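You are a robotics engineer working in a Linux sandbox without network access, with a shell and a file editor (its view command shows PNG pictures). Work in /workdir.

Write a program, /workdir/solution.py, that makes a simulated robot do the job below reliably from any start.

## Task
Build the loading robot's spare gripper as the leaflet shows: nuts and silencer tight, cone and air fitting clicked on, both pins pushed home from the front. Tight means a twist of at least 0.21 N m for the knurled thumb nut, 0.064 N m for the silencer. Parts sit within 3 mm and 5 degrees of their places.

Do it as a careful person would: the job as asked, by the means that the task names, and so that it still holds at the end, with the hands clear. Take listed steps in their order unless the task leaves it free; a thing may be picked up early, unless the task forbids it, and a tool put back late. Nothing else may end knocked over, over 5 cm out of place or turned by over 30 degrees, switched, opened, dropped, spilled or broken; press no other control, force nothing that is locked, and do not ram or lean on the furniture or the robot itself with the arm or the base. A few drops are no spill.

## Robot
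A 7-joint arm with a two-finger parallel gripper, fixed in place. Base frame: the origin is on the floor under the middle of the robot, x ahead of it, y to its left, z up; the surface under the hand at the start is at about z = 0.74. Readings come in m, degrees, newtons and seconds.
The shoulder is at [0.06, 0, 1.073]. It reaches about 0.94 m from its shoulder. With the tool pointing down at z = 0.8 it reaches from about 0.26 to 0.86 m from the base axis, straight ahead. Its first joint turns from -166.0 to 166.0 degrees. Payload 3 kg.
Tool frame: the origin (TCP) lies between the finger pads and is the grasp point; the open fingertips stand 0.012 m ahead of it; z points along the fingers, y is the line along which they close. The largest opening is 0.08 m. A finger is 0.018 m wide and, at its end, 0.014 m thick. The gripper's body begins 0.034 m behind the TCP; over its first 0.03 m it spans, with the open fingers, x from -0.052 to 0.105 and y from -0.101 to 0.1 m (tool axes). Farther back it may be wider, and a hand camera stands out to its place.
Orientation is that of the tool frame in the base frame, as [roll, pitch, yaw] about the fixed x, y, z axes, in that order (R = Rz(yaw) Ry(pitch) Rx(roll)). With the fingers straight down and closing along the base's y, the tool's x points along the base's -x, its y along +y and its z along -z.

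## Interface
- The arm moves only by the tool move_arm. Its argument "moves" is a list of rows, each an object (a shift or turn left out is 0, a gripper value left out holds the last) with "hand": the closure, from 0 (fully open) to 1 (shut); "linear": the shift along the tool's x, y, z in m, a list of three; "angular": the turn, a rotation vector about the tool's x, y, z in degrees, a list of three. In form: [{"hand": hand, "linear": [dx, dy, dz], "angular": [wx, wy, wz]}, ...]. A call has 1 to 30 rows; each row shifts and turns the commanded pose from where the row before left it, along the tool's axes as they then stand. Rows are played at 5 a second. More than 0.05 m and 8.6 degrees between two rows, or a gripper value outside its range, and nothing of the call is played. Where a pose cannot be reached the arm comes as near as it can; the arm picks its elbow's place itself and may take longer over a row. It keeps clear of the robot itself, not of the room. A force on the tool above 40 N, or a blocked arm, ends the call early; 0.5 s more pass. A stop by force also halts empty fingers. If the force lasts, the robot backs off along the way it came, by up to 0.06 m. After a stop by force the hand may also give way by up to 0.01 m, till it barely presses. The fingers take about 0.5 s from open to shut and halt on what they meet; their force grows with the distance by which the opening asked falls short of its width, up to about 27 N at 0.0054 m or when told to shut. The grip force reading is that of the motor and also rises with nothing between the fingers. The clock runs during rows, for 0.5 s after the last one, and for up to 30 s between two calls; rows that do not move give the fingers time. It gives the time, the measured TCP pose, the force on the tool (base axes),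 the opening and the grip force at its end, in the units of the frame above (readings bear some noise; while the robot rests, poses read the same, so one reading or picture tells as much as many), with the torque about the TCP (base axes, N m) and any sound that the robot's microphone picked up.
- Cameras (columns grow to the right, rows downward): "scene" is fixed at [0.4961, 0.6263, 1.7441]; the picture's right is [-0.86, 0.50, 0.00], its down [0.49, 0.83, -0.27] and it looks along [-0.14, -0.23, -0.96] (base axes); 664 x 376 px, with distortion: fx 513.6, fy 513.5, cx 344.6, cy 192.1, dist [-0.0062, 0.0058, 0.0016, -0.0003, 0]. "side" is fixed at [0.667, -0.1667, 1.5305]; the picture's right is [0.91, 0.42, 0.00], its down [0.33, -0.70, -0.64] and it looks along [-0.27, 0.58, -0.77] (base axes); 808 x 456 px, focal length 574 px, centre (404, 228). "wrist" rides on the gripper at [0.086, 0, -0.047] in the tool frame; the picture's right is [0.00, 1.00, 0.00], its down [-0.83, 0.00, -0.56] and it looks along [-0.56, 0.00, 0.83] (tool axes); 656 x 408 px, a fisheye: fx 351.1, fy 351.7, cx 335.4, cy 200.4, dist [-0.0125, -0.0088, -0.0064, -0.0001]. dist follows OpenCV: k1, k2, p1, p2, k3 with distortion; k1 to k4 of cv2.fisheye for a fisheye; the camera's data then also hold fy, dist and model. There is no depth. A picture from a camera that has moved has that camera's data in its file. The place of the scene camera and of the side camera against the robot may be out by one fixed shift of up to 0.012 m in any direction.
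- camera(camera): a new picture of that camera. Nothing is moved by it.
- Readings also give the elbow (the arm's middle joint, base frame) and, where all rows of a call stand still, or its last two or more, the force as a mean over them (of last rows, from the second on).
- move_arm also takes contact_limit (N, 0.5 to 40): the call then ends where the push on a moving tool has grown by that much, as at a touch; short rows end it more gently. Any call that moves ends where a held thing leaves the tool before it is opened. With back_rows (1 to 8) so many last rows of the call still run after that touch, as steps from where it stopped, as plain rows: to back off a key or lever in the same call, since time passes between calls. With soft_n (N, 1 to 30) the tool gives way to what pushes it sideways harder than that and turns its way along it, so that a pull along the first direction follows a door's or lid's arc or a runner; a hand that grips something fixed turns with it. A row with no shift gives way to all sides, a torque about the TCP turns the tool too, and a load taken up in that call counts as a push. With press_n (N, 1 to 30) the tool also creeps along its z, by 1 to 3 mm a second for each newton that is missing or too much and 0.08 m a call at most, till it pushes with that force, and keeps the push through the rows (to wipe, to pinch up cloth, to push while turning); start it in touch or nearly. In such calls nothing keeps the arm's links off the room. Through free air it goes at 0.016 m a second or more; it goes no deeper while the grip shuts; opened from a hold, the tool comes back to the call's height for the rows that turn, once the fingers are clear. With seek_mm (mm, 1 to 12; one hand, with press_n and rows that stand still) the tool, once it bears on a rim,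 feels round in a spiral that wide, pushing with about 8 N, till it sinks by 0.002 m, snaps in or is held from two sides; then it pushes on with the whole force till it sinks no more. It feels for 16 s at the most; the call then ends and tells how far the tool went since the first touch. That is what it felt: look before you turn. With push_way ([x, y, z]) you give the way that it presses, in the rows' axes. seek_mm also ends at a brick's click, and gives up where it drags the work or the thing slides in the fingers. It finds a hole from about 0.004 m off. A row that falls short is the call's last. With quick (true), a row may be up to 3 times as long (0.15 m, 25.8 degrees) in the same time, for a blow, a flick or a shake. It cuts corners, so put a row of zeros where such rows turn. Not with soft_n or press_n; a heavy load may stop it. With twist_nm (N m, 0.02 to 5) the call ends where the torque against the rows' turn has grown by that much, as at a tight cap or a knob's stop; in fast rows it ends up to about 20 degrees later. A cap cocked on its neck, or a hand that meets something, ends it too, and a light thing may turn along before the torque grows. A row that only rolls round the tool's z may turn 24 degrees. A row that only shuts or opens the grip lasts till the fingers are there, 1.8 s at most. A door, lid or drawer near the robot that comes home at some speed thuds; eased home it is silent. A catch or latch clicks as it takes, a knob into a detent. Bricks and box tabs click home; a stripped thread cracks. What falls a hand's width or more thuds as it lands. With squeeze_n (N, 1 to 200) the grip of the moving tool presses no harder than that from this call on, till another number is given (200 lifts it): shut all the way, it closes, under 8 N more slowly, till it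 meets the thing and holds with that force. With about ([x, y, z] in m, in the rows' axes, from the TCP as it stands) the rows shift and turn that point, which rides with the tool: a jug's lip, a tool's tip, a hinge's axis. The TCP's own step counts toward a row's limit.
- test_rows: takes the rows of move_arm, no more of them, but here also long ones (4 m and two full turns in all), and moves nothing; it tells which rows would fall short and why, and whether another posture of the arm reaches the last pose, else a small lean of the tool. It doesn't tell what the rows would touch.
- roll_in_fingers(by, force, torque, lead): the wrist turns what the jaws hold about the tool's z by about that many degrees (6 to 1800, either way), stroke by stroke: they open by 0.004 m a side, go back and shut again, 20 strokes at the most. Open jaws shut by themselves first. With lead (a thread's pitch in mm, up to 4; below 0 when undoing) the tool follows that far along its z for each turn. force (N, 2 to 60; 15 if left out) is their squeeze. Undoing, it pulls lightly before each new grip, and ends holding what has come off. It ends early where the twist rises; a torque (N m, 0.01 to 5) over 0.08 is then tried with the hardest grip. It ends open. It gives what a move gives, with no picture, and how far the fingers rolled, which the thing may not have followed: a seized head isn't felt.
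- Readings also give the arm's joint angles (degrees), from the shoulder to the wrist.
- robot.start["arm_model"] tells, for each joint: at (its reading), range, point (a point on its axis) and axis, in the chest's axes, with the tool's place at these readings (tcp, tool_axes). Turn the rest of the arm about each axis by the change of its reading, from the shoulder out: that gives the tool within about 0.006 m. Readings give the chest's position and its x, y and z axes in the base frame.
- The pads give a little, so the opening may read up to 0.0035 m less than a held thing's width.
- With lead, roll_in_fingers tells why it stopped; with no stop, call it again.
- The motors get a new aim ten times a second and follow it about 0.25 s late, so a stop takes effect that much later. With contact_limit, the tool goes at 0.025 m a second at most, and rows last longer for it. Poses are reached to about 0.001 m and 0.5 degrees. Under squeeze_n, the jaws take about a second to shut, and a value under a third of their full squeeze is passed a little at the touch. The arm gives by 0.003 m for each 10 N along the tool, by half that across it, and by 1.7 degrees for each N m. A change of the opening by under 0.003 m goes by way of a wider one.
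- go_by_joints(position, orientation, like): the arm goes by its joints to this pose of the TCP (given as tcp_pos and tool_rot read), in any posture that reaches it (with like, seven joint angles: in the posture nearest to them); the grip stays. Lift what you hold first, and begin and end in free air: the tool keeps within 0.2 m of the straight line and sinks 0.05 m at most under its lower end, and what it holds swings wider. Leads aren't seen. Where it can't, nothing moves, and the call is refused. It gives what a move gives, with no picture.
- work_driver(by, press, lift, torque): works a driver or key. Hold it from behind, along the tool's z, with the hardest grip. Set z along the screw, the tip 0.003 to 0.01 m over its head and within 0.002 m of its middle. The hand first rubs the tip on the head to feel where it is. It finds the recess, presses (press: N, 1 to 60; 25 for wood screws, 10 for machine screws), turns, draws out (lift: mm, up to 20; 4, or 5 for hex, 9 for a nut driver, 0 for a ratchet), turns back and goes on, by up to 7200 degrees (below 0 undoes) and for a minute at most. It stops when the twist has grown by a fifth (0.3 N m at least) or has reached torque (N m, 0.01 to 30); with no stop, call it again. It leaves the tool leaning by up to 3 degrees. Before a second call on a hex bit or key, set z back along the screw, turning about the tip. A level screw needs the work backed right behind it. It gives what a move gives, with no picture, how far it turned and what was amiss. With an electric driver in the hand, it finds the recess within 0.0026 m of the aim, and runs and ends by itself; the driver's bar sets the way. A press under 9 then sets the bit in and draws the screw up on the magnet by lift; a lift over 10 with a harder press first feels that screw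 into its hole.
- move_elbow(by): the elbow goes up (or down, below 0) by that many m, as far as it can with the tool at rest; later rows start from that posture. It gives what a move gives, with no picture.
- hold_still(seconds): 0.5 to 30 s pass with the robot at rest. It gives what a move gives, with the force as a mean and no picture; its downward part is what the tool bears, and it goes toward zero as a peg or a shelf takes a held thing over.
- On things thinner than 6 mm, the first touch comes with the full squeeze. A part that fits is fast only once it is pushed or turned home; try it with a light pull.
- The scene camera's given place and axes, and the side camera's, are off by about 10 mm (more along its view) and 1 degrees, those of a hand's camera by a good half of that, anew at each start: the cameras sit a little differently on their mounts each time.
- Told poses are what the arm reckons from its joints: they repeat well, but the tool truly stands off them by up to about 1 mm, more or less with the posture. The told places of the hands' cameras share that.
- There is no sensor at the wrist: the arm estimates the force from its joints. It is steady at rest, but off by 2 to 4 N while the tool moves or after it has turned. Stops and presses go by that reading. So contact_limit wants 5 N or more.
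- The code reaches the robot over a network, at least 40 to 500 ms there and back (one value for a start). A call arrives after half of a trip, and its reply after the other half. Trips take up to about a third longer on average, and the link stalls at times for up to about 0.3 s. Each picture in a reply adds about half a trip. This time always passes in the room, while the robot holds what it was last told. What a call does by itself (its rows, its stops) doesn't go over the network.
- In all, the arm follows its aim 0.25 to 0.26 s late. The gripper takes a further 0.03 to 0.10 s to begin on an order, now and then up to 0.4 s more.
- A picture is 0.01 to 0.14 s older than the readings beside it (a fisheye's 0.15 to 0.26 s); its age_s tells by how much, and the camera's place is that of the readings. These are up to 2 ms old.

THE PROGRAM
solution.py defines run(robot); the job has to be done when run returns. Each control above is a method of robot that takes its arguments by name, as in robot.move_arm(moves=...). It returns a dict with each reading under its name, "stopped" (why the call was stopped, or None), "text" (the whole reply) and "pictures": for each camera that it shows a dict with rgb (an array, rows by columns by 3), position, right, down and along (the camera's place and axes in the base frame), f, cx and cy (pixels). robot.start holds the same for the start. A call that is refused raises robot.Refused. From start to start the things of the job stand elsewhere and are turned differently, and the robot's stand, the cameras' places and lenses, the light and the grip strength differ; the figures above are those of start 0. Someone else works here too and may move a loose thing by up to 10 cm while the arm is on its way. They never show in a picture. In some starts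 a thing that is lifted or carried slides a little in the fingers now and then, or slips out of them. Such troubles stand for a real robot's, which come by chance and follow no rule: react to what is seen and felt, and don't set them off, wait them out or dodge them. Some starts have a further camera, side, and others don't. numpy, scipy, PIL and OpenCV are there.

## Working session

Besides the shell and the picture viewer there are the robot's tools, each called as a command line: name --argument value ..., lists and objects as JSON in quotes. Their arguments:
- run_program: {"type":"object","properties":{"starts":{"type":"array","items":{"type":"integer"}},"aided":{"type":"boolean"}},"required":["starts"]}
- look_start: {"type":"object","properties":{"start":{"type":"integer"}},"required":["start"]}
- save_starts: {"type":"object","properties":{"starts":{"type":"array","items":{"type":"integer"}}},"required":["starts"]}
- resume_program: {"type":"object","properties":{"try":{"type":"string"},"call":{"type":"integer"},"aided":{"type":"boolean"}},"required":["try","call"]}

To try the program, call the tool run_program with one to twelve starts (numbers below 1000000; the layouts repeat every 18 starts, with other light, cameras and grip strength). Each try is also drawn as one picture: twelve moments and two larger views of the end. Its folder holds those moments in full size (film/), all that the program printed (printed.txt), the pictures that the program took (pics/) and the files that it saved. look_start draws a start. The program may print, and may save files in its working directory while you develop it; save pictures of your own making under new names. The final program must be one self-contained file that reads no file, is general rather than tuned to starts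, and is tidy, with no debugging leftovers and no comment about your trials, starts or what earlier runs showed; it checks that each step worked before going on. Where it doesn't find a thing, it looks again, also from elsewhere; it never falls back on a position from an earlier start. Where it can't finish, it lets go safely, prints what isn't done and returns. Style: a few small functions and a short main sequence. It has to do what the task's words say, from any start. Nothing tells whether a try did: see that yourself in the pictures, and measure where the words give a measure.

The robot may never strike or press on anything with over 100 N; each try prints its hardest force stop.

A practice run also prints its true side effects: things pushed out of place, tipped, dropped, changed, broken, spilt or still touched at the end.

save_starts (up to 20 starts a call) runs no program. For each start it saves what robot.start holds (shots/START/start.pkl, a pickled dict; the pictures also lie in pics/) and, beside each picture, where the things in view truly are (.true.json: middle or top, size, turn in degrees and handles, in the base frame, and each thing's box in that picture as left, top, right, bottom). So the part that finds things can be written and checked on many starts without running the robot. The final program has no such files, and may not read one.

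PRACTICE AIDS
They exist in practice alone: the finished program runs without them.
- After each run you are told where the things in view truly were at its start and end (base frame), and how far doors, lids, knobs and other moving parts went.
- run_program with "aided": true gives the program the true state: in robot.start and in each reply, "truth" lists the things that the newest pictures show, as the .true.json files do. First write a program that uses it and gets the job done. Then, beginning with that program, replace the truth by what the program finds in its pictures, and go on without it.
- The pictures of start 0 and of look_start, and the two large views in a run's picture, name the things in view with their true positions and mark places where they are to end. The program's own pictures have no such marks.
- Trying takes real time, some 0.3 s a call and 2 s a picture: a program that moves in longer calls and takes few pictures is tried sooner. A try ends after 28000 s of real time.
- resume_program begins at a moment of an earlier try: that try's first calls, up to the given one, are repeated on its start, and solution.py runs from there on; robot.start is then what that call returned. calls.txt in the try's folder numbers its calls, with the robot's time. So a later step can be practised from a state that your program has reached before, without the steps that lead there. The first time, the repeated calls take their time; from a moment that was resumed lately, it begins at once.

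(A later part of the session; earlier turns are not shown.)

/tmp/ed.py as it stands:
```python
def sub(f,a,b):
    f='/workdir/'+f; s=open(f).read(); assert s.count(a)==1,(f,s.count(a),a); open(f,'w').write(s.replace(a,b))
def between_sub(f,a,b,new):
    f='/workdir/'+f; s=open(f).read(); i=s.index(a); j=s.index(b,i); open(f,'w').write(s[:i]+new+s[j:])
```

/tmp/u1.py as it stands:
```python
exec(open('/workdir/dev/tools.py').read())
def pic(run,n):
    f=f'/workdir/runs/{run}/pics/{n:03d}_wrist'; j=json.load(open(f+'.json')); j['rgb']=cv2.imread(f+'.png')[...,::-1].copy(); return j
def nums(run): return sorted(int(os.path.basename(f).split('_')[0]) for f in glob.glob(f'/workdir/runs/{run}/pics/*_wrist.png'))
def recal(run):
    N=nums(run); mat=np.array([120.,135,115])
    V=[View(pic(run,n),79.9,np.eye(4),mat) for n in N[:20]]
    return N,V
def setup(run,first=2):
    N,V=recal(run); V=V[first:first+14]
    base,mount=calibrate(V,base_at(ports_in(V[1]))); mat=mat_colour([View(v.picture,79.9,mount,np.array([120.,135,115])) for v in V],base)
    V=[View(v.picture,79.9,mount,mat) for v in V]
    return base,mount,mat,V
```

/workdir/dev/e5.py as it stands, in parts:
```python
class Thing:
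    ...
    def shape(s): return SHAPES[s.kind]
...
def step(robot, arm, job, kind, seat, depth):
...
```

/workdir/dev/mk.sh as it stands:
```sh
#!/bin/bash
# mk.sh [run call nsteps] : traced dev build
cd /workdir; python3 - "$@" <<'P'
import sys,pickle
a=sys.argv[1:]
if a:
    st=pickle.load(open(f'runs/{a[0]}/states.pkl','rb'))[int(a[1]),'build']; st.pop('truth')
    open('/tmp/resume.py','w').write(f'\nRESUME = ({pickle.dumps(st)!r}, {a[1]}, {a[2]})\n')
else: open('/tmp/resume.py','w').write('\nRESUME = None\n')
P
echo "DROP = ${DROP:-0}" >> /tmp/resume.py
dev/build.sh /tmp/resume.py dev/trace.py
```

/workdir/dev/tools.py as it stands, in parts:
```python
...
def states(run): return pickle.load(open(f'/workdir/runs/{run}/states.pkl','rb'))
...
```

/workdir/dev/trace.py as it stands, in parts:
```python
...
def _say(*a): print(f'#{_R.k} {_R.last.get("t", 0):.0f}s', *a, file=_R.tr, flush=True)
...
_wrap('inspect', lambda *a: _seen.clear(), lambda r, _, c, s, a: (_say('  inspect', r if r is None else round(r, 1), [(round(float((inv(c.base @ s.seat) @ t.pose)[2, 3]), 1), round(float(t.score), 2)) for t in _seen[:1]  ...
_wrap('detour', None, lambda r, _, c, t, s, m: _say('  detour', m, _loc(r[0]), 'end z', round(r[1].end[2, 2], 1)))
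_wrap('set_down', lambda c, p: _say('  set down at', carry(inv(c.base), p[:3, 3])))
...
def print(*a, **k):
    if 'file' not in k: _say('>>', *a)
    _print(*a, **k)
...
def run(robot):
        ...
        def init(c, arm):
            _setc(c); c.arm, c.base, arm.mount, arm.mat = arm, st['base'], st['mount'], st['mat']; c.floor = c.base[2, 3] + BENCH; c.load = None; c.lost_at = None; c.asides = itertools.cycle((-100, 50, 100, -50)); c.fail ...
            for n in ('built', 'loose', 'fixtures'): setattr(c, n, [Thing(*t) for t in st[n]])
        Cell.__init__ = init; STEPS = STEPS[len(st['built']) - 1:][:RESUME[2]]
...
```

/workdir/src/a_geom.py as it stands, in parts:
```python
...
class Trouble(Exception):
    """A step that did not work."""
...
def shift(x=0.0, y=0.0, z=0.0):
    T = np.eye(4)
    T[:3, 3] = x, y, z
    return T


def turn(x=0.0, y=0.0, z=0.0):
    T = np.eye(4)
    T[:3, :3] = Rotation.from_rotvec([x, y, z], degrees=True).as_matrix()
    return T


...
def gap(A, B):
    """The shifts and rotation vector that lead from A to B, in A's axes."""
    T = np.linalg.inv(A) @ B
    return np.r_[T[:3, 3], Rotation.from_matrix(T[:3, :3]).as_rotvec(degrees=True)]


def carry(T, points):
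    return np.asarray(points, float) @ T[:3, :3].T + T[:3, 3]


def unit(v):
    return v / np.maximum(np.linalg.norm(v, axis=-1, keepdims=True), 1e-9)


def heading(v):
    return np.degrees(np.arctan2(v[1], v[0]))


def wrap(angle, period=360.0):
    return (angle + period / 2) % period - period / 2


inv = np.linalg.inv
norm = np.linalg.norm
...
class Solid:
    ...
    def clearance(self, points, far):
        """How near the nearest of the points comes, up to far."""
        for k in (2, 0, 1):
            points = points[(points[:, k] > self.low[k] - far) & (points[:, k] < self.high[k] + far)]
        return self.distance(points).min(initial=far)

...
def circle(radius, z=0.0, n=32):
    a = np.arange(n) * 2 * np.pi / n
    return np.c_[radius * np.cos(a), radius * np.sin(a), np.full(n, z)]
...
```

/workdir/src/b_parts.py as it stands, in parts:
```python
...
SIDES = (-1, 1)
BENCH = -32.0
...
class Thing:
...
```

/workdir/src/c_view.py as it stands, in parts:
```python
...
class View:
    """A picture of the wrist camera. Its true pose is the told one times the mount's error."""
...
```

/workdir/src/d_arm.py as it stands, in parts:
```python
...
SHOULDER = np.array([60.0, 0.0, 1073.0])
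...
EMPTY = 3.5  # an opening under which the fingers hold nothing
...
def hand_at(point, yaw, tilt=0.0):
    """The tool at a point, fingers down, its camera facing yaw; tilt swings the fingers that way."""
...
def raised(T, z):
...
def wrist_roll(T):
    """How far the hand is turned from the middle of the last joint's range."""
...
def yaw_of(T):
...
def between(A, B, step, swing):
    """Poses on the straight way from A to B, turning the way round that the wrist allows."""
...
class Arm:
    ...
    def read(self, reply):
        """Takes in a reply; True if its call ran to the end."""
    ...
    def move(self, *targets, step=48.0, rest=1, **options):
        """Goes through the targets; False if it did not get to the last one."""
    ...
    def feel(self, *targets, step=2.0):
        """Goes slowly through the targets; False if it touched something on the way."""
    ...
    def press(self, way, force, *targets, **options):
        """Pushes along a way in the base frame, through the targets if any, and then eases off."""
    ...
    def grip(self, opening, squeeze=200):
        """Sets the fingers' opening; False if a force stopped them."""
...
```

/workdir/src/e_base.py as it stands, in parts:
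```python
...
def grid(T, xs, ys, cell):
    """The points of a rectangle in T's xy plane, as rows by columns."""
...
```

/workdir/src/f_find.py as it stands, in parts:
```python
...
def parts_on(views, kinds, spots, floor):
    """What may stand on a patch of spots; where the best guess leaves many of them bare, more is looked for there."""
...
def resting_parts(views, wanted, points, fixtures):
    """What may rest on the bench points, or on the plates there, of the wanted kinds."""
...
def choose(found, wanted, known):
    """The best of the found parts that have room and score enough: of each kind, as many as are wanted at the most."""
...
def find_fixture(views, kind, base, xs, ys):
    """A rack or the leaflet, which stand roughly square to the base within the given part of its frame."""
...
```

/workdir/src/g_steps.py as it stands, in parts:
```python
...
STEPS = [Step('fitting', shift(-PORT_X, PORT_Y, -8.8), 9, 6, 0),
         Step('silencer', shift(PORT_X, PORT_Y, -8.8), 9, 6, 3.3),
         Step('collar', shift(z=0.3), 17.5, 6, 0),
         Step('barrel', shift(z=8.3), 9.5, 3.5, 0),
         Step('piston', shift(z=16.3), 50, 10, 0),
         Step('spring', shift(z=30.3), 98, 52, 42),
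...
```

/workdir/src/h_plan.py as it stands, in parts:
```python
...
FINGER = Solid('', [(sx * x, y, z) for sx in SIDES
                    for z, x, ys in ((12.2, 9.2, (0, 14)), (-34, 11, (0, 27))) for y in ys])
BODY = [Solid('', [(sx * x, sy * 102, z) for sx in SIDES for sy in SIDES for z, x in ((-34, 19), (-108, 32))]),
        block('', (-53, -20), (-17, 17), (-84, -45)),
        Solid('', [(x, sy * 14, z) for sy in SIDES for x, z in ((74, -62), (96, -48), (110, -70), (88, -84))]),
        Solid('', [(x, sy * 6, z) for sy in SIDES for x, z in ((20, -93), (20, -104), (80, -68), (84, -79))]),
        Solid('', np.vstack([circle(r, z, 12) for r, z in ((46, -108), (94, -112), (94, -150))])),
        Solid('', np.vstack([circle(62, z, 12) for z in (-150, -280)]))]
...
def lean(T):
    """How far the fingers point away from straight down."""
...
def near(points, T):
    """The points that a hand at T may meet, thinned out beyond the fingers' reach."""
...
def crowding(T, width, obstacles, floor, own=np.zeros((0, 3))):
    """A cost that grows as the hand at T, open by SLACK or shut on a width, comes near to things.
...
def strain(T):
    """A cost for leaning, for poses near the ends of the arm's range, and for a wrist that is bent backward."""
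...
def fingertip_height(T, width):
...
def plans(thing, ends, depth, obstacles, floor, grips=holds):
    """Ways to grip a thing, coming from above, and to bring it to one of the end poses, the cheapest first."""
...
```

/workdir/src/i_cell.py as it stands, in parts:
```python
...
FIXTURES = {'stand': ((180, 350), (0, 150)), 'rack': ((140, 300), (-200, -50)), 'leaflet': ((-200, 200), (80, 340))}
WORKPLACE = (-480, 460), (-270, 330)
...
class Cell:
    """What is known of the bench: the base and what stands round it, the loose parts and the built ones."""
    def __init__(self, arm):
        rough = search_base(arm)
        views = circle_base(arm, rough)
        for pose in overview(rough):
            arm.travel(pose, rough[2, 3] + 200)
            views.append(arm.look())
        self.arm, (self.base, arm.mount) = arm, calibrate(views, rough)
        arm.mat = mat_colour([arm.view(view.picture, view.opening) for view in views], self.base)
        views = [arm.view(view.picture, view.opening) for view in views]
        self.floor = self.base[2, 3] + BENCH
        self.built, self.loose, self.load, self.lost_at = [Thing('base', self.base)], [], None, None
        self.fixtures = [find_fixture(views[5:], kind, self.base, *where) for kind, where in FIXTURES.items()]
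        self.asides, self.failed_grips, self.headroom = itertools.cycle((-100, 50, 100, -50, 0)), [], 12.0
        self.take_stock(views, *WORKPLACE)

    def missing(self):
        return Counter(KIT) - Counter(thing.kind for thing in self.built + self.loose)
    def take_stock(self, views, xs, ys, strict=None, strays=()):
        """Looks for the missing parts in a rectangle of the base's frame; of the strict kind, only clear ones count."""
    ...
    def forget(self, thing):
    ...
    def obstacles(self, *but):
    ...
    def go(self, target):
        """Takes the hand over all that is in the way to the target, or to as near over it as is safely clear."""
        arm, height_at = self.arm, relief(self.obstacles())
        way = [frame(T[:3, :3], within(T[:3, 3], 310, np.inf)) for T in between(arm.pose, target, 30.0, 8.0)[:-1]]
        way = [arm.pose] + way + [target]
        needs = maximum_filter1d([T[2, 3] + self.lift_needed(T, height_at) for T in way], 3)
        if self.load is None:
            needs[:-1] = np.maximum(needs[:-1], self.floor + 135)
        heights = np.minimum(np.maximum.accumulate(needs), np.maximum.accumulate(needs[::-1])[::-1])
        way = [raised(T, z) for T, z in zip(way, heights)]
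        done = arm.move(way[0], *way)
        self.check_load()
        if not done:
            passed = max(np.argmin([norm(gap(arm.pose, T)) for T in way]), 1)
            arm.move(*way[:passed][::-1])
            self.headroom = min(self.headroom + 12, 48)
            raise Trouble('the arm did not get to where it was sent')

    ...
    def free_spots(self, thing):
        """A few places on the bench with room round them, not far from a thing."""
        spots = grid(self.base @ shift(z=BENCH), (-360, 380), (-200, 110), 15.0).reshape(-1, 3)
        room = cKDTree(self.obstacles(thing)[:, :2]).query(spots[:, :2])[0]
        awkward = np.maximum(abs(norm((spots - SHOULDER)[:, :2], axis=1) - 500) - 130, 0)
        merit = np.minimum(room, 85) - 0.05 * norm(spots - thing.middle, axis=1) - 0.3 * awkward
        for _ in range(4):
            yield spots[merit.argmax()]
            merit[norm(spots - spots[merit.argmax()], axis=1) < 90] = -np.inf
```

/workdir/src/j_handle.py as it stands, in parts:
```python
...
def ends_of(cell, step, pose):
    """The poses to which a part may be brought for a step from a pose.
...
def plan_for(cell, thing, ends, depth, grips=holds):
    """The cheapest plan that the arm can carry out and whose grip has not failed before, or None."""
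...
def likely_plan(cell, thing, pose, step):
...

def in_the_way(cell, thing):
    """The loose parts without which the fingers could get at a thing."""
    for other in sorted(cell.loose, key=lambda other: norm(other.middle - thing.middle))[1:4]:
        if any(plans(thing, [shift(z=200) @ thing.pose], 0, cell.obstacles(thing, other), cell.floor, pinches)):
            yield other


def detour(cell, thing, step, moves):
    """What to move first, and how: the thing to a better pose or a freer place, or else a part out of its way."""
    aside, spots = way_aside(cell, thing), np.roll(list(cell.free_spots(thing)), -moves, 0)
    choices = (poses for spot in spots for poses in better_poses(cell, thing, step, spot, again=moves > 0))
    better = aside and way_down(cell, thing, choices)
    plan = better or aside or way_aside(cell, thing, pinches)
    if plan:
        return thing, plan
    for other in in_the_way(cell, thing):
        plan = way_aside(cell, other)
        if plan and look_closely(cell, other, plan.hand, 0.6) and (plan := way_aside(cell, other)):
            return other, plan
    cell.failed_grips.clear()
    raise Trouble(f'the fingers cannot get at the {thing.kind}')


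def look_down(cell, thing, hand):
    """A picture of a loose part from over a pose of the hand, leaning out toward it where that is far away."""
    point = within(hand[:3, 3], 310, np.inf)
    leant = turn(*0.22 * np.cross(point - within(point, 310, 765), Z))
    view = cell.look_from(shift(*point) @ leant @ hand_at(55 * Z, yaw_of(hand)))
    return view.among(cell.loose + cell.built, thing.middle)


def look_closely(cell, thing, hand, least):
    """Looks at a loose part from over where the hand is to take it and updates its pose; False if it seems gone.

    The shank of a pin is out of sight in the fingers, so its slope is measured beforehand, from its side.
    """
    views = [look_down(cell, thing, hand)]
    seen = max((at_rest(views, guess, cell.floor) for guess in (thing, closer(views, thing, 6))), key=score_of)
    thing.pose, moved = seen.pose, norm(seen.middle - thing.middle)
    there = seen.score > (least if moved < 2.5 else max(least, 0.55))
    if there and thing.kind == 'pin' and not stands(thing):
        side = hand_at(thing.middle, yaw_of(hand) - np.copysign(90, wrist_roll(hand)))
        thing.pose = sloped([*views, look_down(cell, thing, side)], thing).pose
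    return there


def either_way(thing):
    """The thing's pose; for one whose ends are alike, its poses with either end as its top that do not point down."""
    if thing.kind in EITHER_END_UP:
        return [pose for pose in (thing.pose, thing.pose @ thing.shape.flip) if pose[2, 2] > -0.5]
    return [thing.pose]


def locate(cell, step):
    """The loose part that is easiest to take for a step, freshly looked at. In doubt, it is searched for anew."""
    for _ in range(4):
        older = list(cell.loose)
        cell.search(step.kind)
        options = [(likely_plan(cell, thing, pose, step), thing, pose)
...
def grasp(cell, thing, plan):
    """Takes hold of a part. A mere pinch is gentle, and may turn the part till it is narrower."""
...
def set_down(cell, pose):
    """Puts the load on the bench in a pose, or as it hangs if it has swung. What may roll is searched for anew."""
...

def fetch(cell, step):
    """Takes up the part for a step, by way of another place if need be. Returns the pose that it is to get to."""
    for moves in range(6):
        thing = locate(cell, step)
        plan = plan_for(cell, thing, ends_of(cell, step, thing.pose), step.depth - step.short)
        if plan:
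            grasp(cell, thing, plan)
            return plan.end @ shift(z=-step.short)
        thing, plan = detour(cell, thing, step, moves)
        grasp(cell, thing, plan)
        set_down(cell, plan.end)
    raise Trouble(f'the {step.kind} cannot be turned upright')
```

View /tmp/a.png

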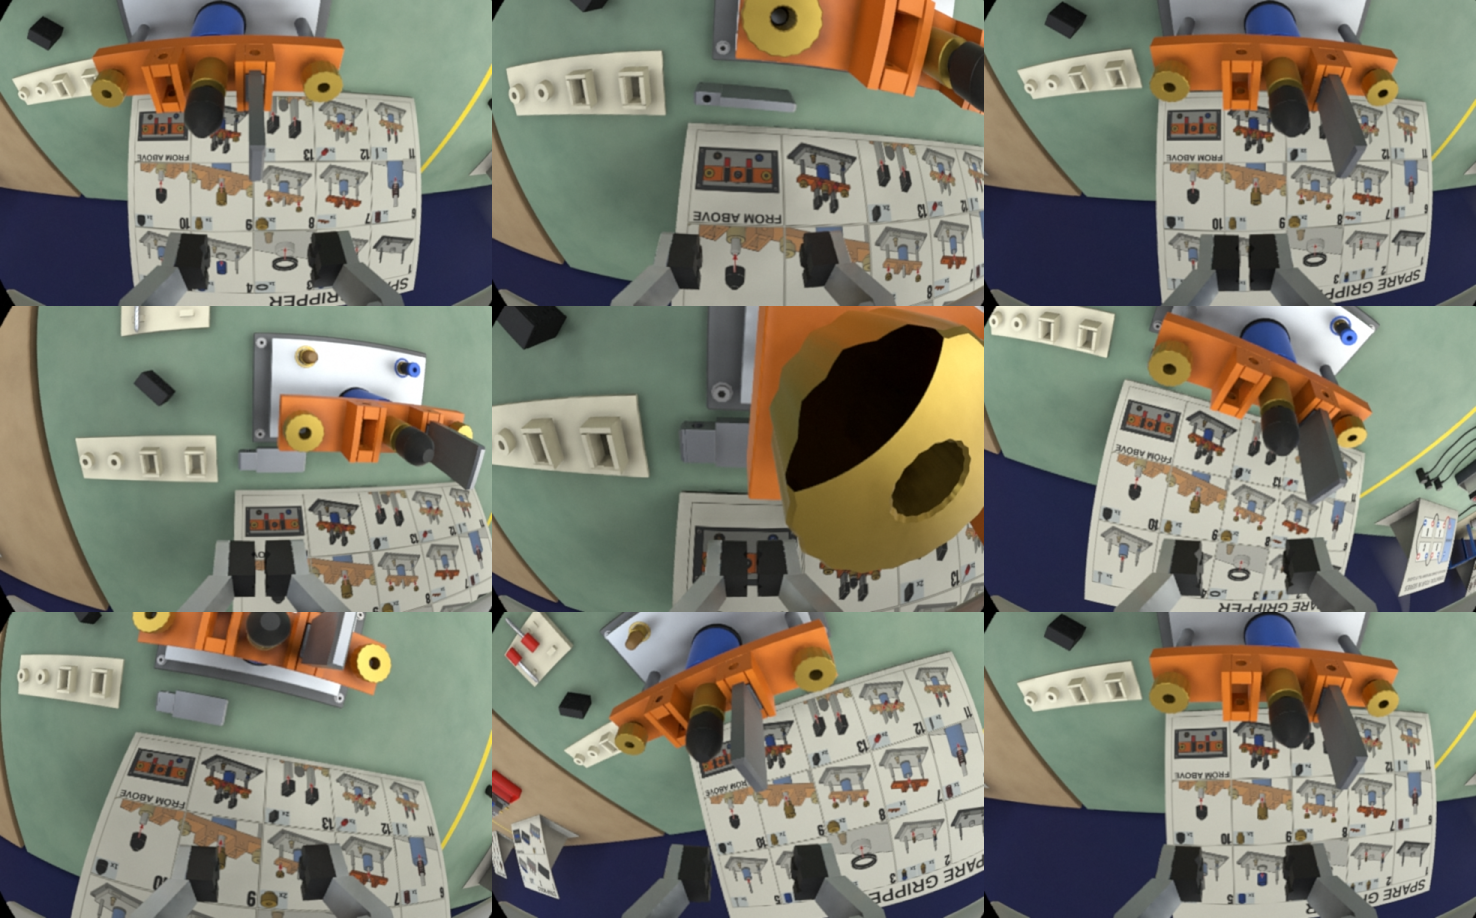

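```bash
cd /workdir && export OMP_NUM_THREADS=1 && nproc && cat > /tmp/st.py <<'E'
exec(open('/tmp/u1.py').read())
run,call,nb=sys.argv[1],int(sys.argv[2]),int(sys.argv[3])
base,mount,mat,V=setup(run)
fx=[find_fixture(V[5:],k,base,*w) for k,w in FIXTURES.items()]
built=[Thing('base',base)]+[Thing(s.kind,base@s.seat) for s in STEPS[:nb]]
floor=base[2,3]+BENCH
pts=grid(base@shift(z=BENCH),*WORKPLACE,3.0)
want=Counter(pad=2) if nb>13 else Counter(pad=2,pin=2)
loose=choose(list(resting_parts(V,want,pts,built[:1]+fx)),want,built)
n,kind=int(sys.argv[4]),sys.argv[5]
W=[View(pic(run,int(k)),79.9,mount,mat) for k in sys.argv[6:]]
c=np.array([449,474,745.]) if kind=='jaw' else np.array([-115,-514,748.])
sp=grid(shift(c[0],c[1],floor),(-45,45),(-45,45),3.).reshape(-1,3)
t=max(parts_on(W,[kind],sp,floor),key=score_of); loose.append(t)
print(run,'base',gap(np.eye(4),base),[(t.kind,carry(inv(base),t.middle).round(),round(t.score,2)) for t in fx+loose],gap(base,fx[-1].pose))
st=dict(base=base,mount=mount,mat=mat,truth=None,**{n:[(t.kind,t.pose) for t in L] for n,L in (('built',built),('loose',loose),('fixtures',fx))})
pickle.dump({(call,'build'):st},open(f'/workdir/runs/{run}/states.pkl','wb'))
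E
python3 /tmp/st.py 026_start354 763 12 0 jaw 825 827 829 831 & python3 /tmp/st.py 026_start356 1036 14 0 pin 1069 1071 1073 1075 1077 & wait
```

```text
1
026_start356 base [ 279.16 -378.74  771.73    0.      0.   -134.99] [('stand', array([265.,  75., -22.]), np.float64(0.82)), ('rack', array([ 220., -127.,  -26.]), np.float64(0.73)), ('leaflet', array([-63., 310.,  93.]), np.float64(0.56)), ('pad', array([ 35., 143., -15.]), np.float64(0.93)), ('pad', array([136., 151., -15.]), np.float64(0.85)), ('pin', array([ 374., -183.,  -25.]), np.float64(0.7))] [-63.89 225.89 -32.02   0.     0.    -0.41]
026_start354 base [343.37 455.99 772.09  -0.     0.   -45.01] [('stand', array([265.,  75., -22.]), np.float64(0.81)), ('rack', array([ 220., -127.,  -26.]), np.float64(0.77)), ('leaflet', array([-88., 202.,  93.]), np.float64(0.41)), ('pad', array([228., -20., -15.]), np.float64(0.92)), ('pad', array([ 108., -153.,  -15.]), np.float64(0.91)), ('pin', array([ 207., -163.,  -17.]), np.float64(0.84)), ('pin', array([ 250., -124.,  -16.]), np.float64(0.81)), ('jaw', array([ 62.,  88., -27.]), np.float64(0.66))] [-88.61 117.61 -31.83  -0.01  -0.    -0.64]
```

```bash
cd /workdir && export OMP_NUM_THREADS=1 && cat > /tmp/c.py <<'E'
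exec(open('/tmp/u1.py').read())
class FakeArm:
    pose=np.eye(4)
    def reaches(s,*a): return True
def cell_of(run):
    st=list(states(run).values())[0]; c=Cell.__new__(Cell); c.arm=FakeArm(); c.base=st['base']; c.floor=c.base[2,3]+BENCH; c.load=None; c.failed_grips=[]; c.headroom=12
    for n in ('built','loose','fixtures'): setattr(c,n,[Thing(*t) for t in st[n]])
    return c
def show(p): return p and f'c{p.cost:.1f} lean {lean(p.hand):.0f}/{lean(p.end @ inv(p.held)):.0f} roll {wrist_roll(p.hand):.0f}/{wrist_roll(p.end @ inv(p.held)):.0f} w{p.width:.1f} at {inv(p.held)[:3, 3]}'
E
cat > /tmp/t1.py <<'E'
exec(open('/tmp/c.py').read())
c=cell_of('026_start356'); t=c.loose[-1]; step=STEPS[14]
for p in itertools.islice(plans(t,ends_of(c,step,t.pose),step.depth,c.obstacles(t),c.floor),8): print(show(p), (p.end@inv(p.held))[:3,2], yaw_of(p.hand), yaw_of(p.end@inv(p.held)))
t0=time.time(); th,p=detour(c,t,step,0); print('detour',show(p),carry(inv(c.base),p.end[:3,3]),time.time()-t0, show(likely_plan(c,t,p.end,step)))
c=cell_of('026_start354'); t=c.loose[-1]; print(gap(c.base,t.pose))
obs=near(c.obstacles(t),t.pose); skin=carry(t.pose,t.shape.skin); rng=np.random.default_rng(0); out=[]; t0=time.time()
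for k in range(30000):
    z=rng.choice([5,12,20,30,42,55,65,72,79]); pt=carry(t.pose,[0,0,z]); yaw,tilt,side=rng.uniform(0,360),rng.uniform(-55,55),rng.uniform(-25,25)
    T=hand_at(pt,yaw,tilt)@turn(x=side)
    x,y,_=carry(inv(T),skin).T; y=y[abs(x)<12]
    if not len(y) or np.ptp(y)+9>80 or not np.isfinite(strain(T)): continue
    w=np.ptp(y); T=T@shift(y=(y.min()+y.max())/2); lift=c.floor+2-fingertip_height(T,w); T=shift(z=max(lift,0)+.01)@T
    cr=crowding(T,w,obs,c.floor)
    if np.isfinite(cr): out.append((cr+strain(T),z,wrap(yaw-heading(c.base[:3,0])),tilt,side,w,lift,all(crowding(shift(z=z)@T,w,obs,c.floor)<np.inf for z in range(25,130,20))))
print(len(out),time.time()-t0)
for o in sorted(out)[:25]: print(np.array(o,float))
E
python3 /tmp/t1.py
```

```text
c16.0 lean 30/51 roll -29/145 w15.0 at [-4.55 -8.51 71.05] [ 0.77  0.07 -0.63] -91.86205516340482 122.91852254019265
c16.1 lean 30/51 roll -29/144 w15.0 at [-4.55 -8.51 66.05] [ 0.77  0.07 -0.63] -91.86205516340482 122.91852254019263
c16.7 lean 35/53 roll -29/143 w15.0 at [-4.61 -8.61 71.05] [ 0.8  -0.01 -0.6 ] -91.86205516340482 120.80209398022696
c16.9 lean 35/53 roll -29/142 w15.0 at [-4.61 -8.61 66.05] [ 0.8  -0.01 -0.6 ] -91.86205516340482 120.80209398022699
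c17.2 lean 25/61 roll -29/143 w15.0 at [-4.45 -8.31 71.05] [ 0.84  0.25 -0.48] -91.86205516340482 120.9599473390603
c17.4 lean 25/61 roll -29/143 w15.0 at [-4.45 -8.31 66.05] [ 0.84  0.25 -0.48] -91.86205516340482 120.9599473390603
c18.7 lean 40/56 roll -29/140 w15.0 at [-4.6  -8.61 71.05] [ 0.82 -0.08 -0.56] -91.86205516340482 118.63670175128725
c18.9 lean 40/56 roll -29/140 w15.0 at [-4.6  -8.61 66.05] [ 0.82 -0.08 -0.56] -91.86205516340482 118.63670175128726
detour c3.7 lean 0/2 roll -29/-54 w15.0 at [-3.18 -5.95 66.04] [ 339.4  -195.79  -23.54] 21.508450269699097 c13.0 lean 0/45 roll 126/-24 w15.0 at [-2.85 -4.94 71.  ]
[ 104.53   87.39  -25.7  -128.62   -0.17  125.33]
7 16.462526559829712
[   9.44   30.   -124.56   18.16   23.35   70.48   27.7     1.  ]
[   9.98   12.   -125.79   19.19   24.28   56.08   23.05    1.  ]
[  10.24   12.   -123.24    8.09   21.39   60.21   21.11    1.  ]
[  10.53   12.   -120.01   14.46   17.82   67.5    19.86    1.  ]
[  10.84    5.   -122.74    6.96   22.31   55.37   19.27    1.  ]
[  11.09   20.   -121.6    18.51   22.17   69.11   24.38    1.  ]
[  11.92    5.   -128.27   12.44   18.88   50.25   18.58    1.  ]
```

```bash
cd /workdir && export OMP_NUM_THREADS=1 && cat > /tmp/e1.py <<'E'
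exec(open('/tmp/ed.py').read())
sub('src/i_cell.py',"""        self.take_stock(views, *WORKPLACE)

    def missing""","""        self.baulked = False
        self.take_stock(views, *WORKPLACE)

    def missing""")
sub('src/i_cell.py',"""            self.headroom = min(self.headroom + 12, 48)
""","""            self.headroom, self.baulked = min(self.headroom + 12, 48), self.load is not None
""")
sub('src/i_cell.py','''        """A few places on the bench with room round them, not far from a thing."""
        spots = grid(self.base @ shift(z=BENCH), (-360, 380), (-200, 110), 15.0).reshape(-1, 3)
        room = cKDTree(self.obstacles(thing)[:, :2]).query(spots[:, :2])[0]
        awkward = np.maximum(abs(norm((spots - SHOULDER)[:, :2], axis=1) - 500) - 130, 0)
''','''        """A few places on the bench with room round them, not far from a thing, and rather not near the edge."""
        spots = grid(self.base @ shift(z=BENCH), (-360, 380), (-200, 110), 15.0).reshape(-1, 3)
        room, (x, y, _) = cKDTree(self.obstacles(thing)[:, :2]).query(spots[:, :2])[0], carry(inv(self.base), spots).T
        awkward = np.maximum(abs(norm((spots - SHOULDER)[:, :2], axis=1) - 500) - 130, 0)
        awkward += np.maximum(x - 300, 0) + np.maximum(-130 - y, 0)
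''')
between_sub('src/j_handle.py','def in_the_way','def detour','''def can_pinch(cell, thing, pose, *without):
    """Whether the fingers could get at a thing if it had a pose, and some other things were gone."""
    obstacles = cell.obstacles(thing, *without)
    return any(plans(Thing(thing.kind, pose), [shift(z=200) @ pose], 0, obstacles, cell.floor, pinches))


def in_the_way(cell, thing):
    """The loose parts without which the fingers could get at a thing."""
    nearest = sorted(cell.loose, key=lambda other: norm(other.middle - thing.middle))[1:4]
    return (other for other in nearest if can_pinch(cell, thing, thing.pose, other))


''')
sub('src/j_handle.py','''            return other, plan
    cell.failed_grips.clear()
    raise Trouble(f'the fingers cannot get at the {thing.kind}')
''','''            return other, plan
    return thing, None


def ways_along(cell, thing):
    """The free shifts over the bench after which the fingers could get at a thing."""
    others, skin = cKDTree(cell.obstacles(thing)), carry(thing.pose, thing.shape.skin[::2])
    least = min(others.query(skin)[0].min() - 0.5, 4)
    for way in circle(1.0, n=24) @ cell.base[:3, :3].T:
        free = itertools.takewhile(lambda by: others.query(skin + by * way)[0].min() > least, range(4, 65, 4))
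        by = max(free, default=0)
        if by > 15 and can_pinch(cell, thing, shift(*by * way) @ thing.pose):
            yield by * way


def fingertip_on(thing):
    """Poses of the hand, with its opening, in which one fingertip rests on a thing, each with that point."""
    skin = carry(thing.pose, thing.shape.skin)
    for point in carry(thing.pose, np.outer(np.linspace(0.12, 0.88, 5), 2 * thing.shape.middle)):
        point[2] = skin[norm((skin - point)[:, :2], axis=1) < 25, 2].max()
        for yaw, tilt, side in itertools.product(range(0, 360, 15), range(-30, 31, 15), (-1, 0, 1)):
            opening = 70 if side else 6
            yield hand_at(point, yaw, tilt) @ turn(x=8 * side) @ shift(0, -side * (opening / 2 + 4), -12), opening, point


def rakes(cell, thing):
    """The ways to draw a thing along under a fingertip, best by its leading end: (cost, hand, opening, shift)."""
    obstacles, ways = near(cell.obstacles(thing), thing.pose), list(ways_along(cell, thing))
    for hand, opening, point in fingertip_on(thing):
        cost = strain(hand) + crowding(hand, opening, obstacles, cell.floor)
        for way in ways if cost < np.inf else ():
            path = [at + z * Z for at in (0, way / 2, way) for z in (0, 25, 60, 100)]
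            more = max(crowding(shift(*at) @ hand, opening, obstacles, cell.floor) for at in path)
            if more < np.inf:
                yield cost + more - 0.1 * (point - thing.middle) @ unit(way), hand, opening, way


def rake(cell, thing):
    """Draws a part that no grip can reach out to where it has more room."""
    arm = cell.arm
    for _, hand, opening, way in sorted(rakes(cell, thing), key=cost_of)[:8]:
        over = shift(z=20) @ hand
        if arm.reaches(raised(hand, cell.floor + 180), hand, shift(*way) @ hand):
            cell.go(over)
            cell.forget(thing)
            arm.grip(opening)
            if arm.feel(raised(over, arm.pose[2, 3]), over, step=5) and not arm.feel(shift(z=-6) @ hand):
                arm.press(-Z, 8, *between(arm.pose, shift(*way) @ arm.pose, 4.0, 8.0))
            return arm.move(shift(z=25) @ arm.pose, step=10)
    cell.failed_grips.clear()
    raise Trouble(f'the fingers cannot get at the {thing.kind}')
''')
between_sub('src/j_handle.py','def fetch',"    raise Trouble(f'the {step.kind} cannot be turned",'''def fetch(cell, step):
    """Takes up the part for a step and returns the pose that it is to get to.

    It goes by way of another place if there is no straight way, or if the arm baulked at carrying it last time.
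    """
    for moves in range(6):
        thing, baulked, cell.baulked = locate(cell, step), cell.baulked, False
        plan = not baulked and plan_for(cell, thing, ends_of(cell, step, thing.pose), step.depth - step.short)
        if plan:
            grasp(cell, thing, plan)
            return plan.end @ shift(z=-step.short)
        thing, plan = detour(cell, thing, step, moves)
        if plan:
            grasp(cell, thing, plan)
            set_down(cell, plan.end)
        else:
            rake(cell, thing)
''')
sub('dev/trace.py',"c.headroom = 12\n","c.headroom = 12; c.baulked = False\n")
sub('dev/trace.py',"'end z', round(r[1].end[2, 2], 1)))","'end z', r[1] and round(r[1].end[2, 2], 1)))\n_wrap('rake', None, lambda r, _, c, t: _say('  raked', carry(inv(c.base), c.arm.pose[:3, 3]), lean(c.arm.pose)))")
E
python3 /tmp/e1.py && cat > /tmp/t2.py <<'E'
exec(open('/tmp/c.py').read())
c=cell_of('026_start354'); t=c.loose[-1]; t0=time.time()
print([ (w@c.base[:3,:3]).round() for w in ways_along(c,t)],time.time()-t0)
R=sorted(rakes(c,t),key=cost_of); print(len(R),time.time()-t0)
for cost,h,o,w in R[:8]: print(round(cost,1),carry(inv(c.base),h[:3,3]),wrap(yaw_of(h)-heading(c.base[:3,0])),lean(h),wrist_roll(h),o,w@c.base[:3,:3], [carry(inv(c.base)@h,[0,s*(o/2+4),12]) for s in SIDES])
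c=cell_of('026_start356'); t=c.loose[-1]; step=STEPS[14]
t0=time.time(); th,p=detour(c,t,step,0); print('detour',show(p),carry(inv(c.base),p.end[:3,3]),time.time()-t0, show(likely_plan(c,t,p.end,step)))
E
python3 /tmp/t2.py
```

```text
[] 4.979635000228882
0 13.420135021209717
detour c3.7 lean 0/2 roll -29/-60 w15.0 at [-3.18 -5.95 66.04] [ 324.4  -135.79  -23.54] 21.495716094970703 c12.9 lean 0/45 roll 121/-24 w15.0 at [-2.85 -4.94 71.  ]
```

```bash
cd /workdir && export OMP_NUM_THREADS=1 && cat > /tmp/t3.py <<'E'
exec(open('/tmp/c.py').read())
c=cell_of('026_start354'); t=c.loose[-1]; t0=time.time(); B=c.base[:3,:3]
others, skin = cKDTree(c.obstacles(t)), carry(t.pose, t.shape.skin[::2])
print(carry(inv(c.base),skin).min(0),carry(inv(c.base),skin).max(0))
for way in circle(1.0, n=24):
    free = itertools.takewhile(lambda by: others.query(skin + by * B@way)[0].min() > 4, range(4, 101, 4)); print(way,max(free,default=0),end=';')
print()
for d in ((30,0),(40,0),(48,0),(52,0),(48,-6),(48,-12),(70,0),(90,0)):
    P=shift(*B@np.r_[d,0])@t.pose; t0=time.time()
    print(d,can_pinch(c,t,P),show(next(plans(Thing('jaw',P),[shift(z=200)@P],0,c.obstacles(t),c.floor),None)),round(time.time()-t0,1))
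obs=near(c.obstacles(t),t.pose); L=[]
for h,o,p in fingertip_on(t):
    cost=strain(h)+crowding(h,o,obs,c.floor)
    if cost<np.inf: L.append((cost,h,o,p))
print(len(L))
for cost,h,o,p in sorted(L,key=cost_of)[:10]: print(round(cost,1),carry(inv(c.base),h[:3,3]),round(wrap(yaw_of(h)-heading(c.base[:3,0]))),round(lean(h)),round(wrist_roll(h)),o,carry(inv(c.base),p))
E
python3 /tmp/t3.py
```

```text
[ 20.3   71.46 -32.24] [104.7  103.73 -19.77]
[1. 0. 0.] 48;[0.97 0.26 0.  ] 32;[0.87 0.5  0.  ] 16;[0.71 0.71 0.  ] 12;[0.5  0.87 0.  ] 8;[0.26 0.97 0.  ] 8;[0. 1. 0.] 8;[-0.26  0.97  0.  ] 8;[-0.5   0.87  0.  ] 8;[-0.71  0.71  0.  ] 12;[-0.87  0.5   0.  ] 16;[-0.97  0.26  0.  ] 36;[-1.  0.  0.] 100;[-0.97 -0.26  0.  ] 72;[-0.87 -0.5   0.  ] 36;[-0.71 -0.71  0.  ] 24;[-0.5  -0.87  0.  ] 20;[-0.26 -0.97  0.  ] 16;[-0. -1.  0.] 16;[ 0.26 -0.97  0.  ] 16;[ 0.5  -0.87  0.  ] 20;[ 0.71 -0.71  0.  ] 24;[ 0.87 -0.5   0.  ] 36;[ 0.97 -0.26  0.  ] 52;
(30, 0) False c33.9 lean 34/34 roll -135/-135 w23.8 at [-11.75   0.    10.7 ] 1.5
(40, 0) False c28.3 lean 29/29 roll -134/-134 w23.8 at [-11.61   0.    10.7 ] 1.7
(48, 0) False c25.8 lean 29/29 roll -133/-133 w23.8 at [-11.61   0.    10.7 ] 1.7
(52, 0) False c25.4 lean 29/29 roll -133/-133 w23.8 at [-11.61   0.    10.7 ] 1.8
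(48, -6) False c25.4 lean 29/29 roll -133/-133 w23.8 at [-11.61  -0.    10.7 ] 1.7
(48, -12) False c25.3 lean 29/29 roll -133/-133 w23.8 at [-11.61   0.    10.7 ] 1.8
(70, 0) False c25.1 lean 14/14 roll 47/47 w32.0 at [-11.51  -0.    32.7 ] 1.8
(90, 0) True c22.9 lean 14/14 roll 47/47 w32.0 at [-11.51  -0.    45.7 ] 2.1
0
```

```bash
cd /workdir && export OMP_NUM_THREADS=1 && cat > /tmp/t4.py <<'E'
exec(open('/tmp/c.py').read())
c=cell_of('026_start354'); t=c.loose[-1]; t0=time.time(); B=c.base[:3,:3]
obs=near(c.obstacles(t),t.pose); L=[]
skin=carry(t.pose,t.shape.skin)
for z in (4,10,25):
  p=carry(t.pose,[0,0,z]); p[2]=skin[:,2].max()
  for yaw,tilt,o,side,ln in itertools.product(range(0,360,10),range(-30,31,10),(6,70),(-1,1),(0,8,16,24)):
    T=hand_at(p,yaw,tilt)@turn(x=ln*side)@shift(0,-side*(o/2+4),-12)
    if not np.isfinite(strain(T)): continue
    P=carry(inv(T),obs); out=abs(P[:,1])-o/2
    f=FINGER.clearance(np.c_[P[:,0],out-np.clip(out,0,4.5),P[:,2]],15); b=[s.clearance(P[P[:,2]<-10],25) for s in BODY]
    L.append((-min(f+2,*b),z,wrap(yaw-heading(c.base[:3,0])),tilt,o,side,ln,wrist_roll(T),strain(T),f,*b,crowding(T,o,obs,c.floor)))
for l in sorted(L)[:22]: print(np.array(l).round(1))
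E
python3 /tmp/t4.py
```

```text
[-10.    4.   95.    0.    6.   -1.   16.  -42.3   3.3  15.   12.3  10.   12.6  20.6  10.9  25.    2.5]
[ -8.9  10.  105.    0.    6.   -1.   16.  -32.9   3.3  14.3  11.5   9.7  17.7  25.    8.9  25.    2.9]
[  -8.5    4.  -115.    10.     6.     1.    16.   106.4    4.4   12.2    8.5   22.3   16.2   23.8   12.9   25.     3.1]
[ -7.8   4.  105.    0.    6.   -1.   16.  -32.3   3.3  15.   13.    7.8  23.3  25.    9.   25.    3.3]
[ -7.4  10.   95.    0.    6.   -1.   16.  -42.9   3.3  15.   10.6   9.4   7.4  14.9   9.2  25.    3.5]
[  -6.9   10.  -115.    10.     6.     1.    16.   105.8    4.4   11.9    6.9   19.8   13.3   21.1   11.    25.     3.9]
[ -6.8   4.  105.    0.    6.   -1.    8.  -32.5   3.1  15.   11.8  11.7  13.6  20.    6.8  25.    inf]
[  -6.3    4.  -105.    10.     6.     1.    16.   116.3    4.6   15.     9.    25.     6.3   12.2    7.    25.     4.1]
[  -6.1   10.  -125.    10.    70.    -1.     0.   100.5    4.     5.9    6.1   14.    25.    25.    15.    25.     5.5]
[ -6.    4.  105.    0.   70.   -1.   24.  -34.9   3.6  14.7   6.8  15.2   6.   12.2  13.   25.    4.3]
[ -6.   10.  105.    0.    6.   -1.    8.  -33.1   3.1  14.8  13.2  10.1   8.9  14.3   6.   25.    inf]
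[  -5.9    4.  -125.    10.     6.     1.    16.    96.4    4.3    9.5    5.9   17.3   21.4   25.     9.5   25.     4.6]
[ -5.8   4.  105.    0.   70.    1.    0.  -28.5   0.    3.8  14.6   9.6  25.   25.    8.7  25.    inf]
[ -5.7  10.  105.    0.   70.    1.    0.  -29.1   0.    5.4  14.7   8.1  25.   25.    5.7  25.    inf]
[  -5.5   25.  -125.    10.    70.    -1.     0.    99.1    4.     6.2    8.1    5.5   25.    25.    13.1   25.     inf]
[ -5.4  25.  105.    0.    6.   -1.   16.  -34.3   3.3  15.    9.2   9.2   5.4  11.8   8.7  25.    4.7]
[  -5.2   10.  -105.    10.     6.     1.    16.   115.8    4.6   14.8    7.4   23.9    6.     6.7    5.2   25.     4.8]
[  -4.7   10.  -125.    10.    70.     1.    24.    93.3    4.6    4.5    4.7   19.2    6.1   14.1    6.6   25.     6.5]
[  -4.7   25.  -115.    10.    70.    -1.     8.   110.     4.3    5.1    4.9   13.6    8.3   16.3    4.7   25.     inf]
[  -4.4   10.  -115.    10.     6.     1.     8.   106.4    4.2   11.5    5.8   19.8    6.2    9.8    4.4   25.     5.5]
[  -4.3    4.  -115.    10.     6.     1.     8.   106.9    4.2   10.9    4.9   22.3    7.7   15.2    4.3   25.     5.6]
[ -4.2   4.   95.    0.    6.   -1.    8.  -42.5   3.1  15.   25.   11.2   4.2   9.    5.   25.    inf]
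```

```bash
cd /workdir && export OMP_NUM_THREADS=1 && cat > /tmp/e2.py <<'E'
exec(open('/tmp/ed.py').read())
between_sub('src/j_handle.py','def can_pinch','def detour','''def can_grip(cell, thing, pose, *without):
    """Whether the fingers could get at a thing if it had a pose, and some other things were gone."""
    obstacles, moved = cell.obstacles(thing, *without), Thing(thing.kind, pose)
    return any(any(plans(moved, [shift(z=200) @ pose], 0, obstacles, cell.floor, grips)) for grips in (pinches, holds))


def in_the_way(cell, thing):
    """The loose parts without which the fingers could get at a thing."""
    nearest = sorted(cell.loose, key=lambda other: norm(other.middle - thing.middle))[1:4]
    return (other for other in nearest if can_grip(cell, thing, thing.pose, other))


''')
between_sub('src/j_handle.py','def ways_along','def look_down','''def ways_along(cell, thing):
    """The free shifts over the bench after which the fingers could get at a thing."""
    others, skin = cKDTree(cell.obstacles(thing)), carry(thing.pose, thing.shape.skin[::2])
    least = min(others.query(skin)[0].min() - 0.5, 4)
    for way in circle(1.0, n=24) @ cell.base[:3, :3].T:
        free = itertools.takewhile(lambda by: others.query(skin + by * way)[0].min() > least, range(4, 65, 4))
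        by = max(free, default=0)
        if by > 15 and can_grip(cell, thing, shift(*by * way) @ thing.pose):
            yield by * way


def fingertip_on(thing):
    """Poses of the shut hand in which a fingertip rests on a thing, each with the point that it rests on."""
    skin, leans = carry(thing.pose, thing.shape.skin), itertools.product((-20, -10, 0, 10, 20), (-28, -16, 0, 16, 28))
    for (tilt, aside), yaw, share in itertools.product(leans, range(0, 360, 10), (0.1, 0.3, 0.5, 0.7, 0.9)):
        point = carry(thing.pose, 2 * share * thing.shape.middle)
        point[2] = skin[norm((skin - point)[:, :2], axis=1) < 26, 2].max()
        yield hand_at(point, yaw, tilt) @ turn(x=aside) @ shift(0, -10 * np.sign(aside), -12), point


def rakes(cell, thing):
    """Ways to draw a thing along under a fingertip, best far and by its leading end: (cost, hand, shift)."""
    obstacles, ways = near(cell.obstacles(thing), thing.pose), list(ways_along(cell, thing))
    touches = [(strain(T) + crowding(T, 0, obstacles, cell.floor), T, point) for T, point in fingertip_on(thing)]
    for (cost, hand, point), way in itertools.product(sorted(touches, key=cost_of)[:40], ways):
        path = (shift(*share * way + z * Z) @ hand for share in (0, 0.5, 1) for z in (0, 25, 60, 100))
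        cost += max(crowding(T, 0, obstacles, cell.floor) for T in path)
        if cost < np.inf:
            yield cost - 0.1 * (point - thing.middle + 2 * way) @ unit(way), hand, way


def rake(cell, thing):
    """Draws a part that no grip can reach out to where it has more room."""
    arm = cell.arm
    for _, hand, way in sorted(rakes(cell, thing), key=cost_of)[:8]:
        if arm.reaches(raised(hand, cell.floor + 180), hand, shift(*way) @ hand):
            over = shift(z=20) @ hand
            cell.go(over)
            cell.forget(thing)
            arm.grip(EMPTY)
            if arm.feel(raised(over, arm.pose[2, 3]), over, step=5) and not arm.feel(shift(z=-8) @ hand):
                arm.press(-Z, 8, *between(arm.pose, shift(*way) @ arm.pose, 3.0, 8.0))
            arm.move(shift(z=25) @ arm.pose, step=10)
            return
    cell.failed_grips.clear()
    raise Trouble(f'the fingers cannot get at the {thing.kind}')


''')
E
python3 /tmp/e2.py && cat > /tmp/t2.py <<'E'
exec(open('/tmp/c.py').read())
c=cell_of('026_start354'); t=c.loose[-1]; t0=time.time()
R=sorted(rakes(c,t),key=cost_of); print(len(R),time.time()-t0)
for cost,h,w in R[:8]: print(round(cost,1),carry(inv(c.base),h[:3,3]),round(wrap(yaw_of(h)-heading(c.base[:3,0]))),round(lean(h)),round(wrist_roll(h)),w@c.base[:3,:3], [carry(inv(c.base)@h,[0,s*10,12]) for s in SIDES])
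E
python3 /tmp/t2.py; dev/mk.sh 026_start354 763 1
```

```text
7 38.18388748168945
-4.0 [90.03 85.79 -5.48] 105 16 -33 [48. -0. -0.] [array([ 96.12,  87.42, -19.77]), array([ 77.55,  82.44, -14.26])]
-2.8 [90.03 85.79 -5.48] 105 16 -33 [ 50.23 -13.46  -0.  ] [array([ 96.12,  87.42, -19.77]), array([ 77.55,  82.44, -14.26])]
-0.9 [91.45 92.33 -5.7 ] -116 19 106 [ 50.23 -13.46  -0.  ] [array([ 79.1 ,  96.41, -14.34]), array([ 96.12,  87.42, -19.77])]
0.5 [91.45 92.33 -5.7 ] -116 19 106 [48. -0. -0.] [array([ 79.1 ,  96.41, -14.34]), array([ 96.12,  87.42, -19.77])]
1.5 [91.45 92.33 -5.7 ] -116 19 106 [ 31.18 -18.    -0.  ] [array([ 79.1 ,  96.41, -14.34]), array([ 96.12,  87.42, -19.77])]
2.1 [73.57 84.82 -5.48] 115 16 -25 [48. -0. -0.] [array([ 79.28,  87.49, -19.77]), array([ 61.86,  79.36, -14.26])]
2.7 [90.4  84.76 -5.48] 115 16 -23 [48. -0. -0.] [array([ 96.12,  87.42, -19.77]), array([ 78.69,  79.29, -14.26])]
```

resume_program --try "026_start354" --call 763

```text
start 354: the program ran to its end; ended at 1514 s after 75 calls; force stops 2, the hardest at 40 N; side effects: none; picture: runs/027_start354/film.png
truly, at the start (base frame, m): seal collar middle [0.108, 0.526, 0.744], turned 27.0 degrees; cylinder barrel middle [0.233, 0.616, 0.769], turned 160.0 degrees; piston middle [0.195, 0.807, 0.796], turned 125.0 degrees; return spring middle [0.2, 0.538, 0.756], turned 156.0 degrees; gripper head middle [0.221, 0.385, 0.758], turned -36.0 degrees; rod bush middle [0.275, 0.564, 0.759], turned -178.0 degrees; gripper jaw middle [0.636, 0.394, 0.782], turned 143.0 degrees; lock pin middle [0.374, 0.196, 0.756], turned 140.0 degrees; jaw pad middle [0.311, 0.272, 0.757], turned 67.0 degrees; gripper jaw middle [0.459, 0.451, 0.756], turned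 44.0 degrees; lock pin middle [0.431, 0.191, 0.756], turned -45.0 degrees; jaw pad middle [0.49, 0.28, 0.757], turned 1.0 degrees; drive cone middle [0.139, 0.711, 0.754], turned 60.0 degrees; knurled thumb nut middle [0.143, 0.58, 0.75], turned -43.0 degrees; knurled thumb nut middle [0.032, 0.558, 0.75], turned -12.0 degrees; air fitting middle [0.608, 0.297, 0.765], turned -45.0 degrees
truly, at the end (base frame, m): seal collar middle [0.343, 0.457, 0.776], turned 52.0 degrees; cylinder barrel middle [0.343, 0.456, 0.809], turned 167.0 degrees; piston middle [0.343, 0.456, 0.844], turned 142.0 degrees; return spring middle [0.344, 0.457, 0.818], turned -135.0 degrees; gripper head middle [0.342, 0.457, 0.857], turned -45.0 degrees; rod bush middle [0.343, 0.457, 0.86], turned 159.0 degrees; gripper jaw middle [0.321, 0.479, 0.895], turned 134.0 degrees; lock pin middle [0.374, 0.196, 0.756], turned 140.0 degrees; jaw pad middle [0.311, 0.272, 0.757], turned 67.0 degrees; gripper jaw middle [0.364, 0.435, 0.895], turned -45.0 degrees; lock pin middle [0.431, 0.191, 0.756], turned -45.0 degrees; jaw pad middle [0.49, 0.28, 0.757], turned 1.0 degrees; drive cone middle [0.343, 0.456, 0.9], turned 71.0 degrees; knurled thumb nut middle [0.399, 0.4, 0.863], turned -6.0 degrees; knurled thumb nut middle [0.286, 0.513, 0.863], turned 26.0 degrees; air fitting middle [0.262, 0.46, 0.781], turned 22.0 degrees
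The gripper is built.
```

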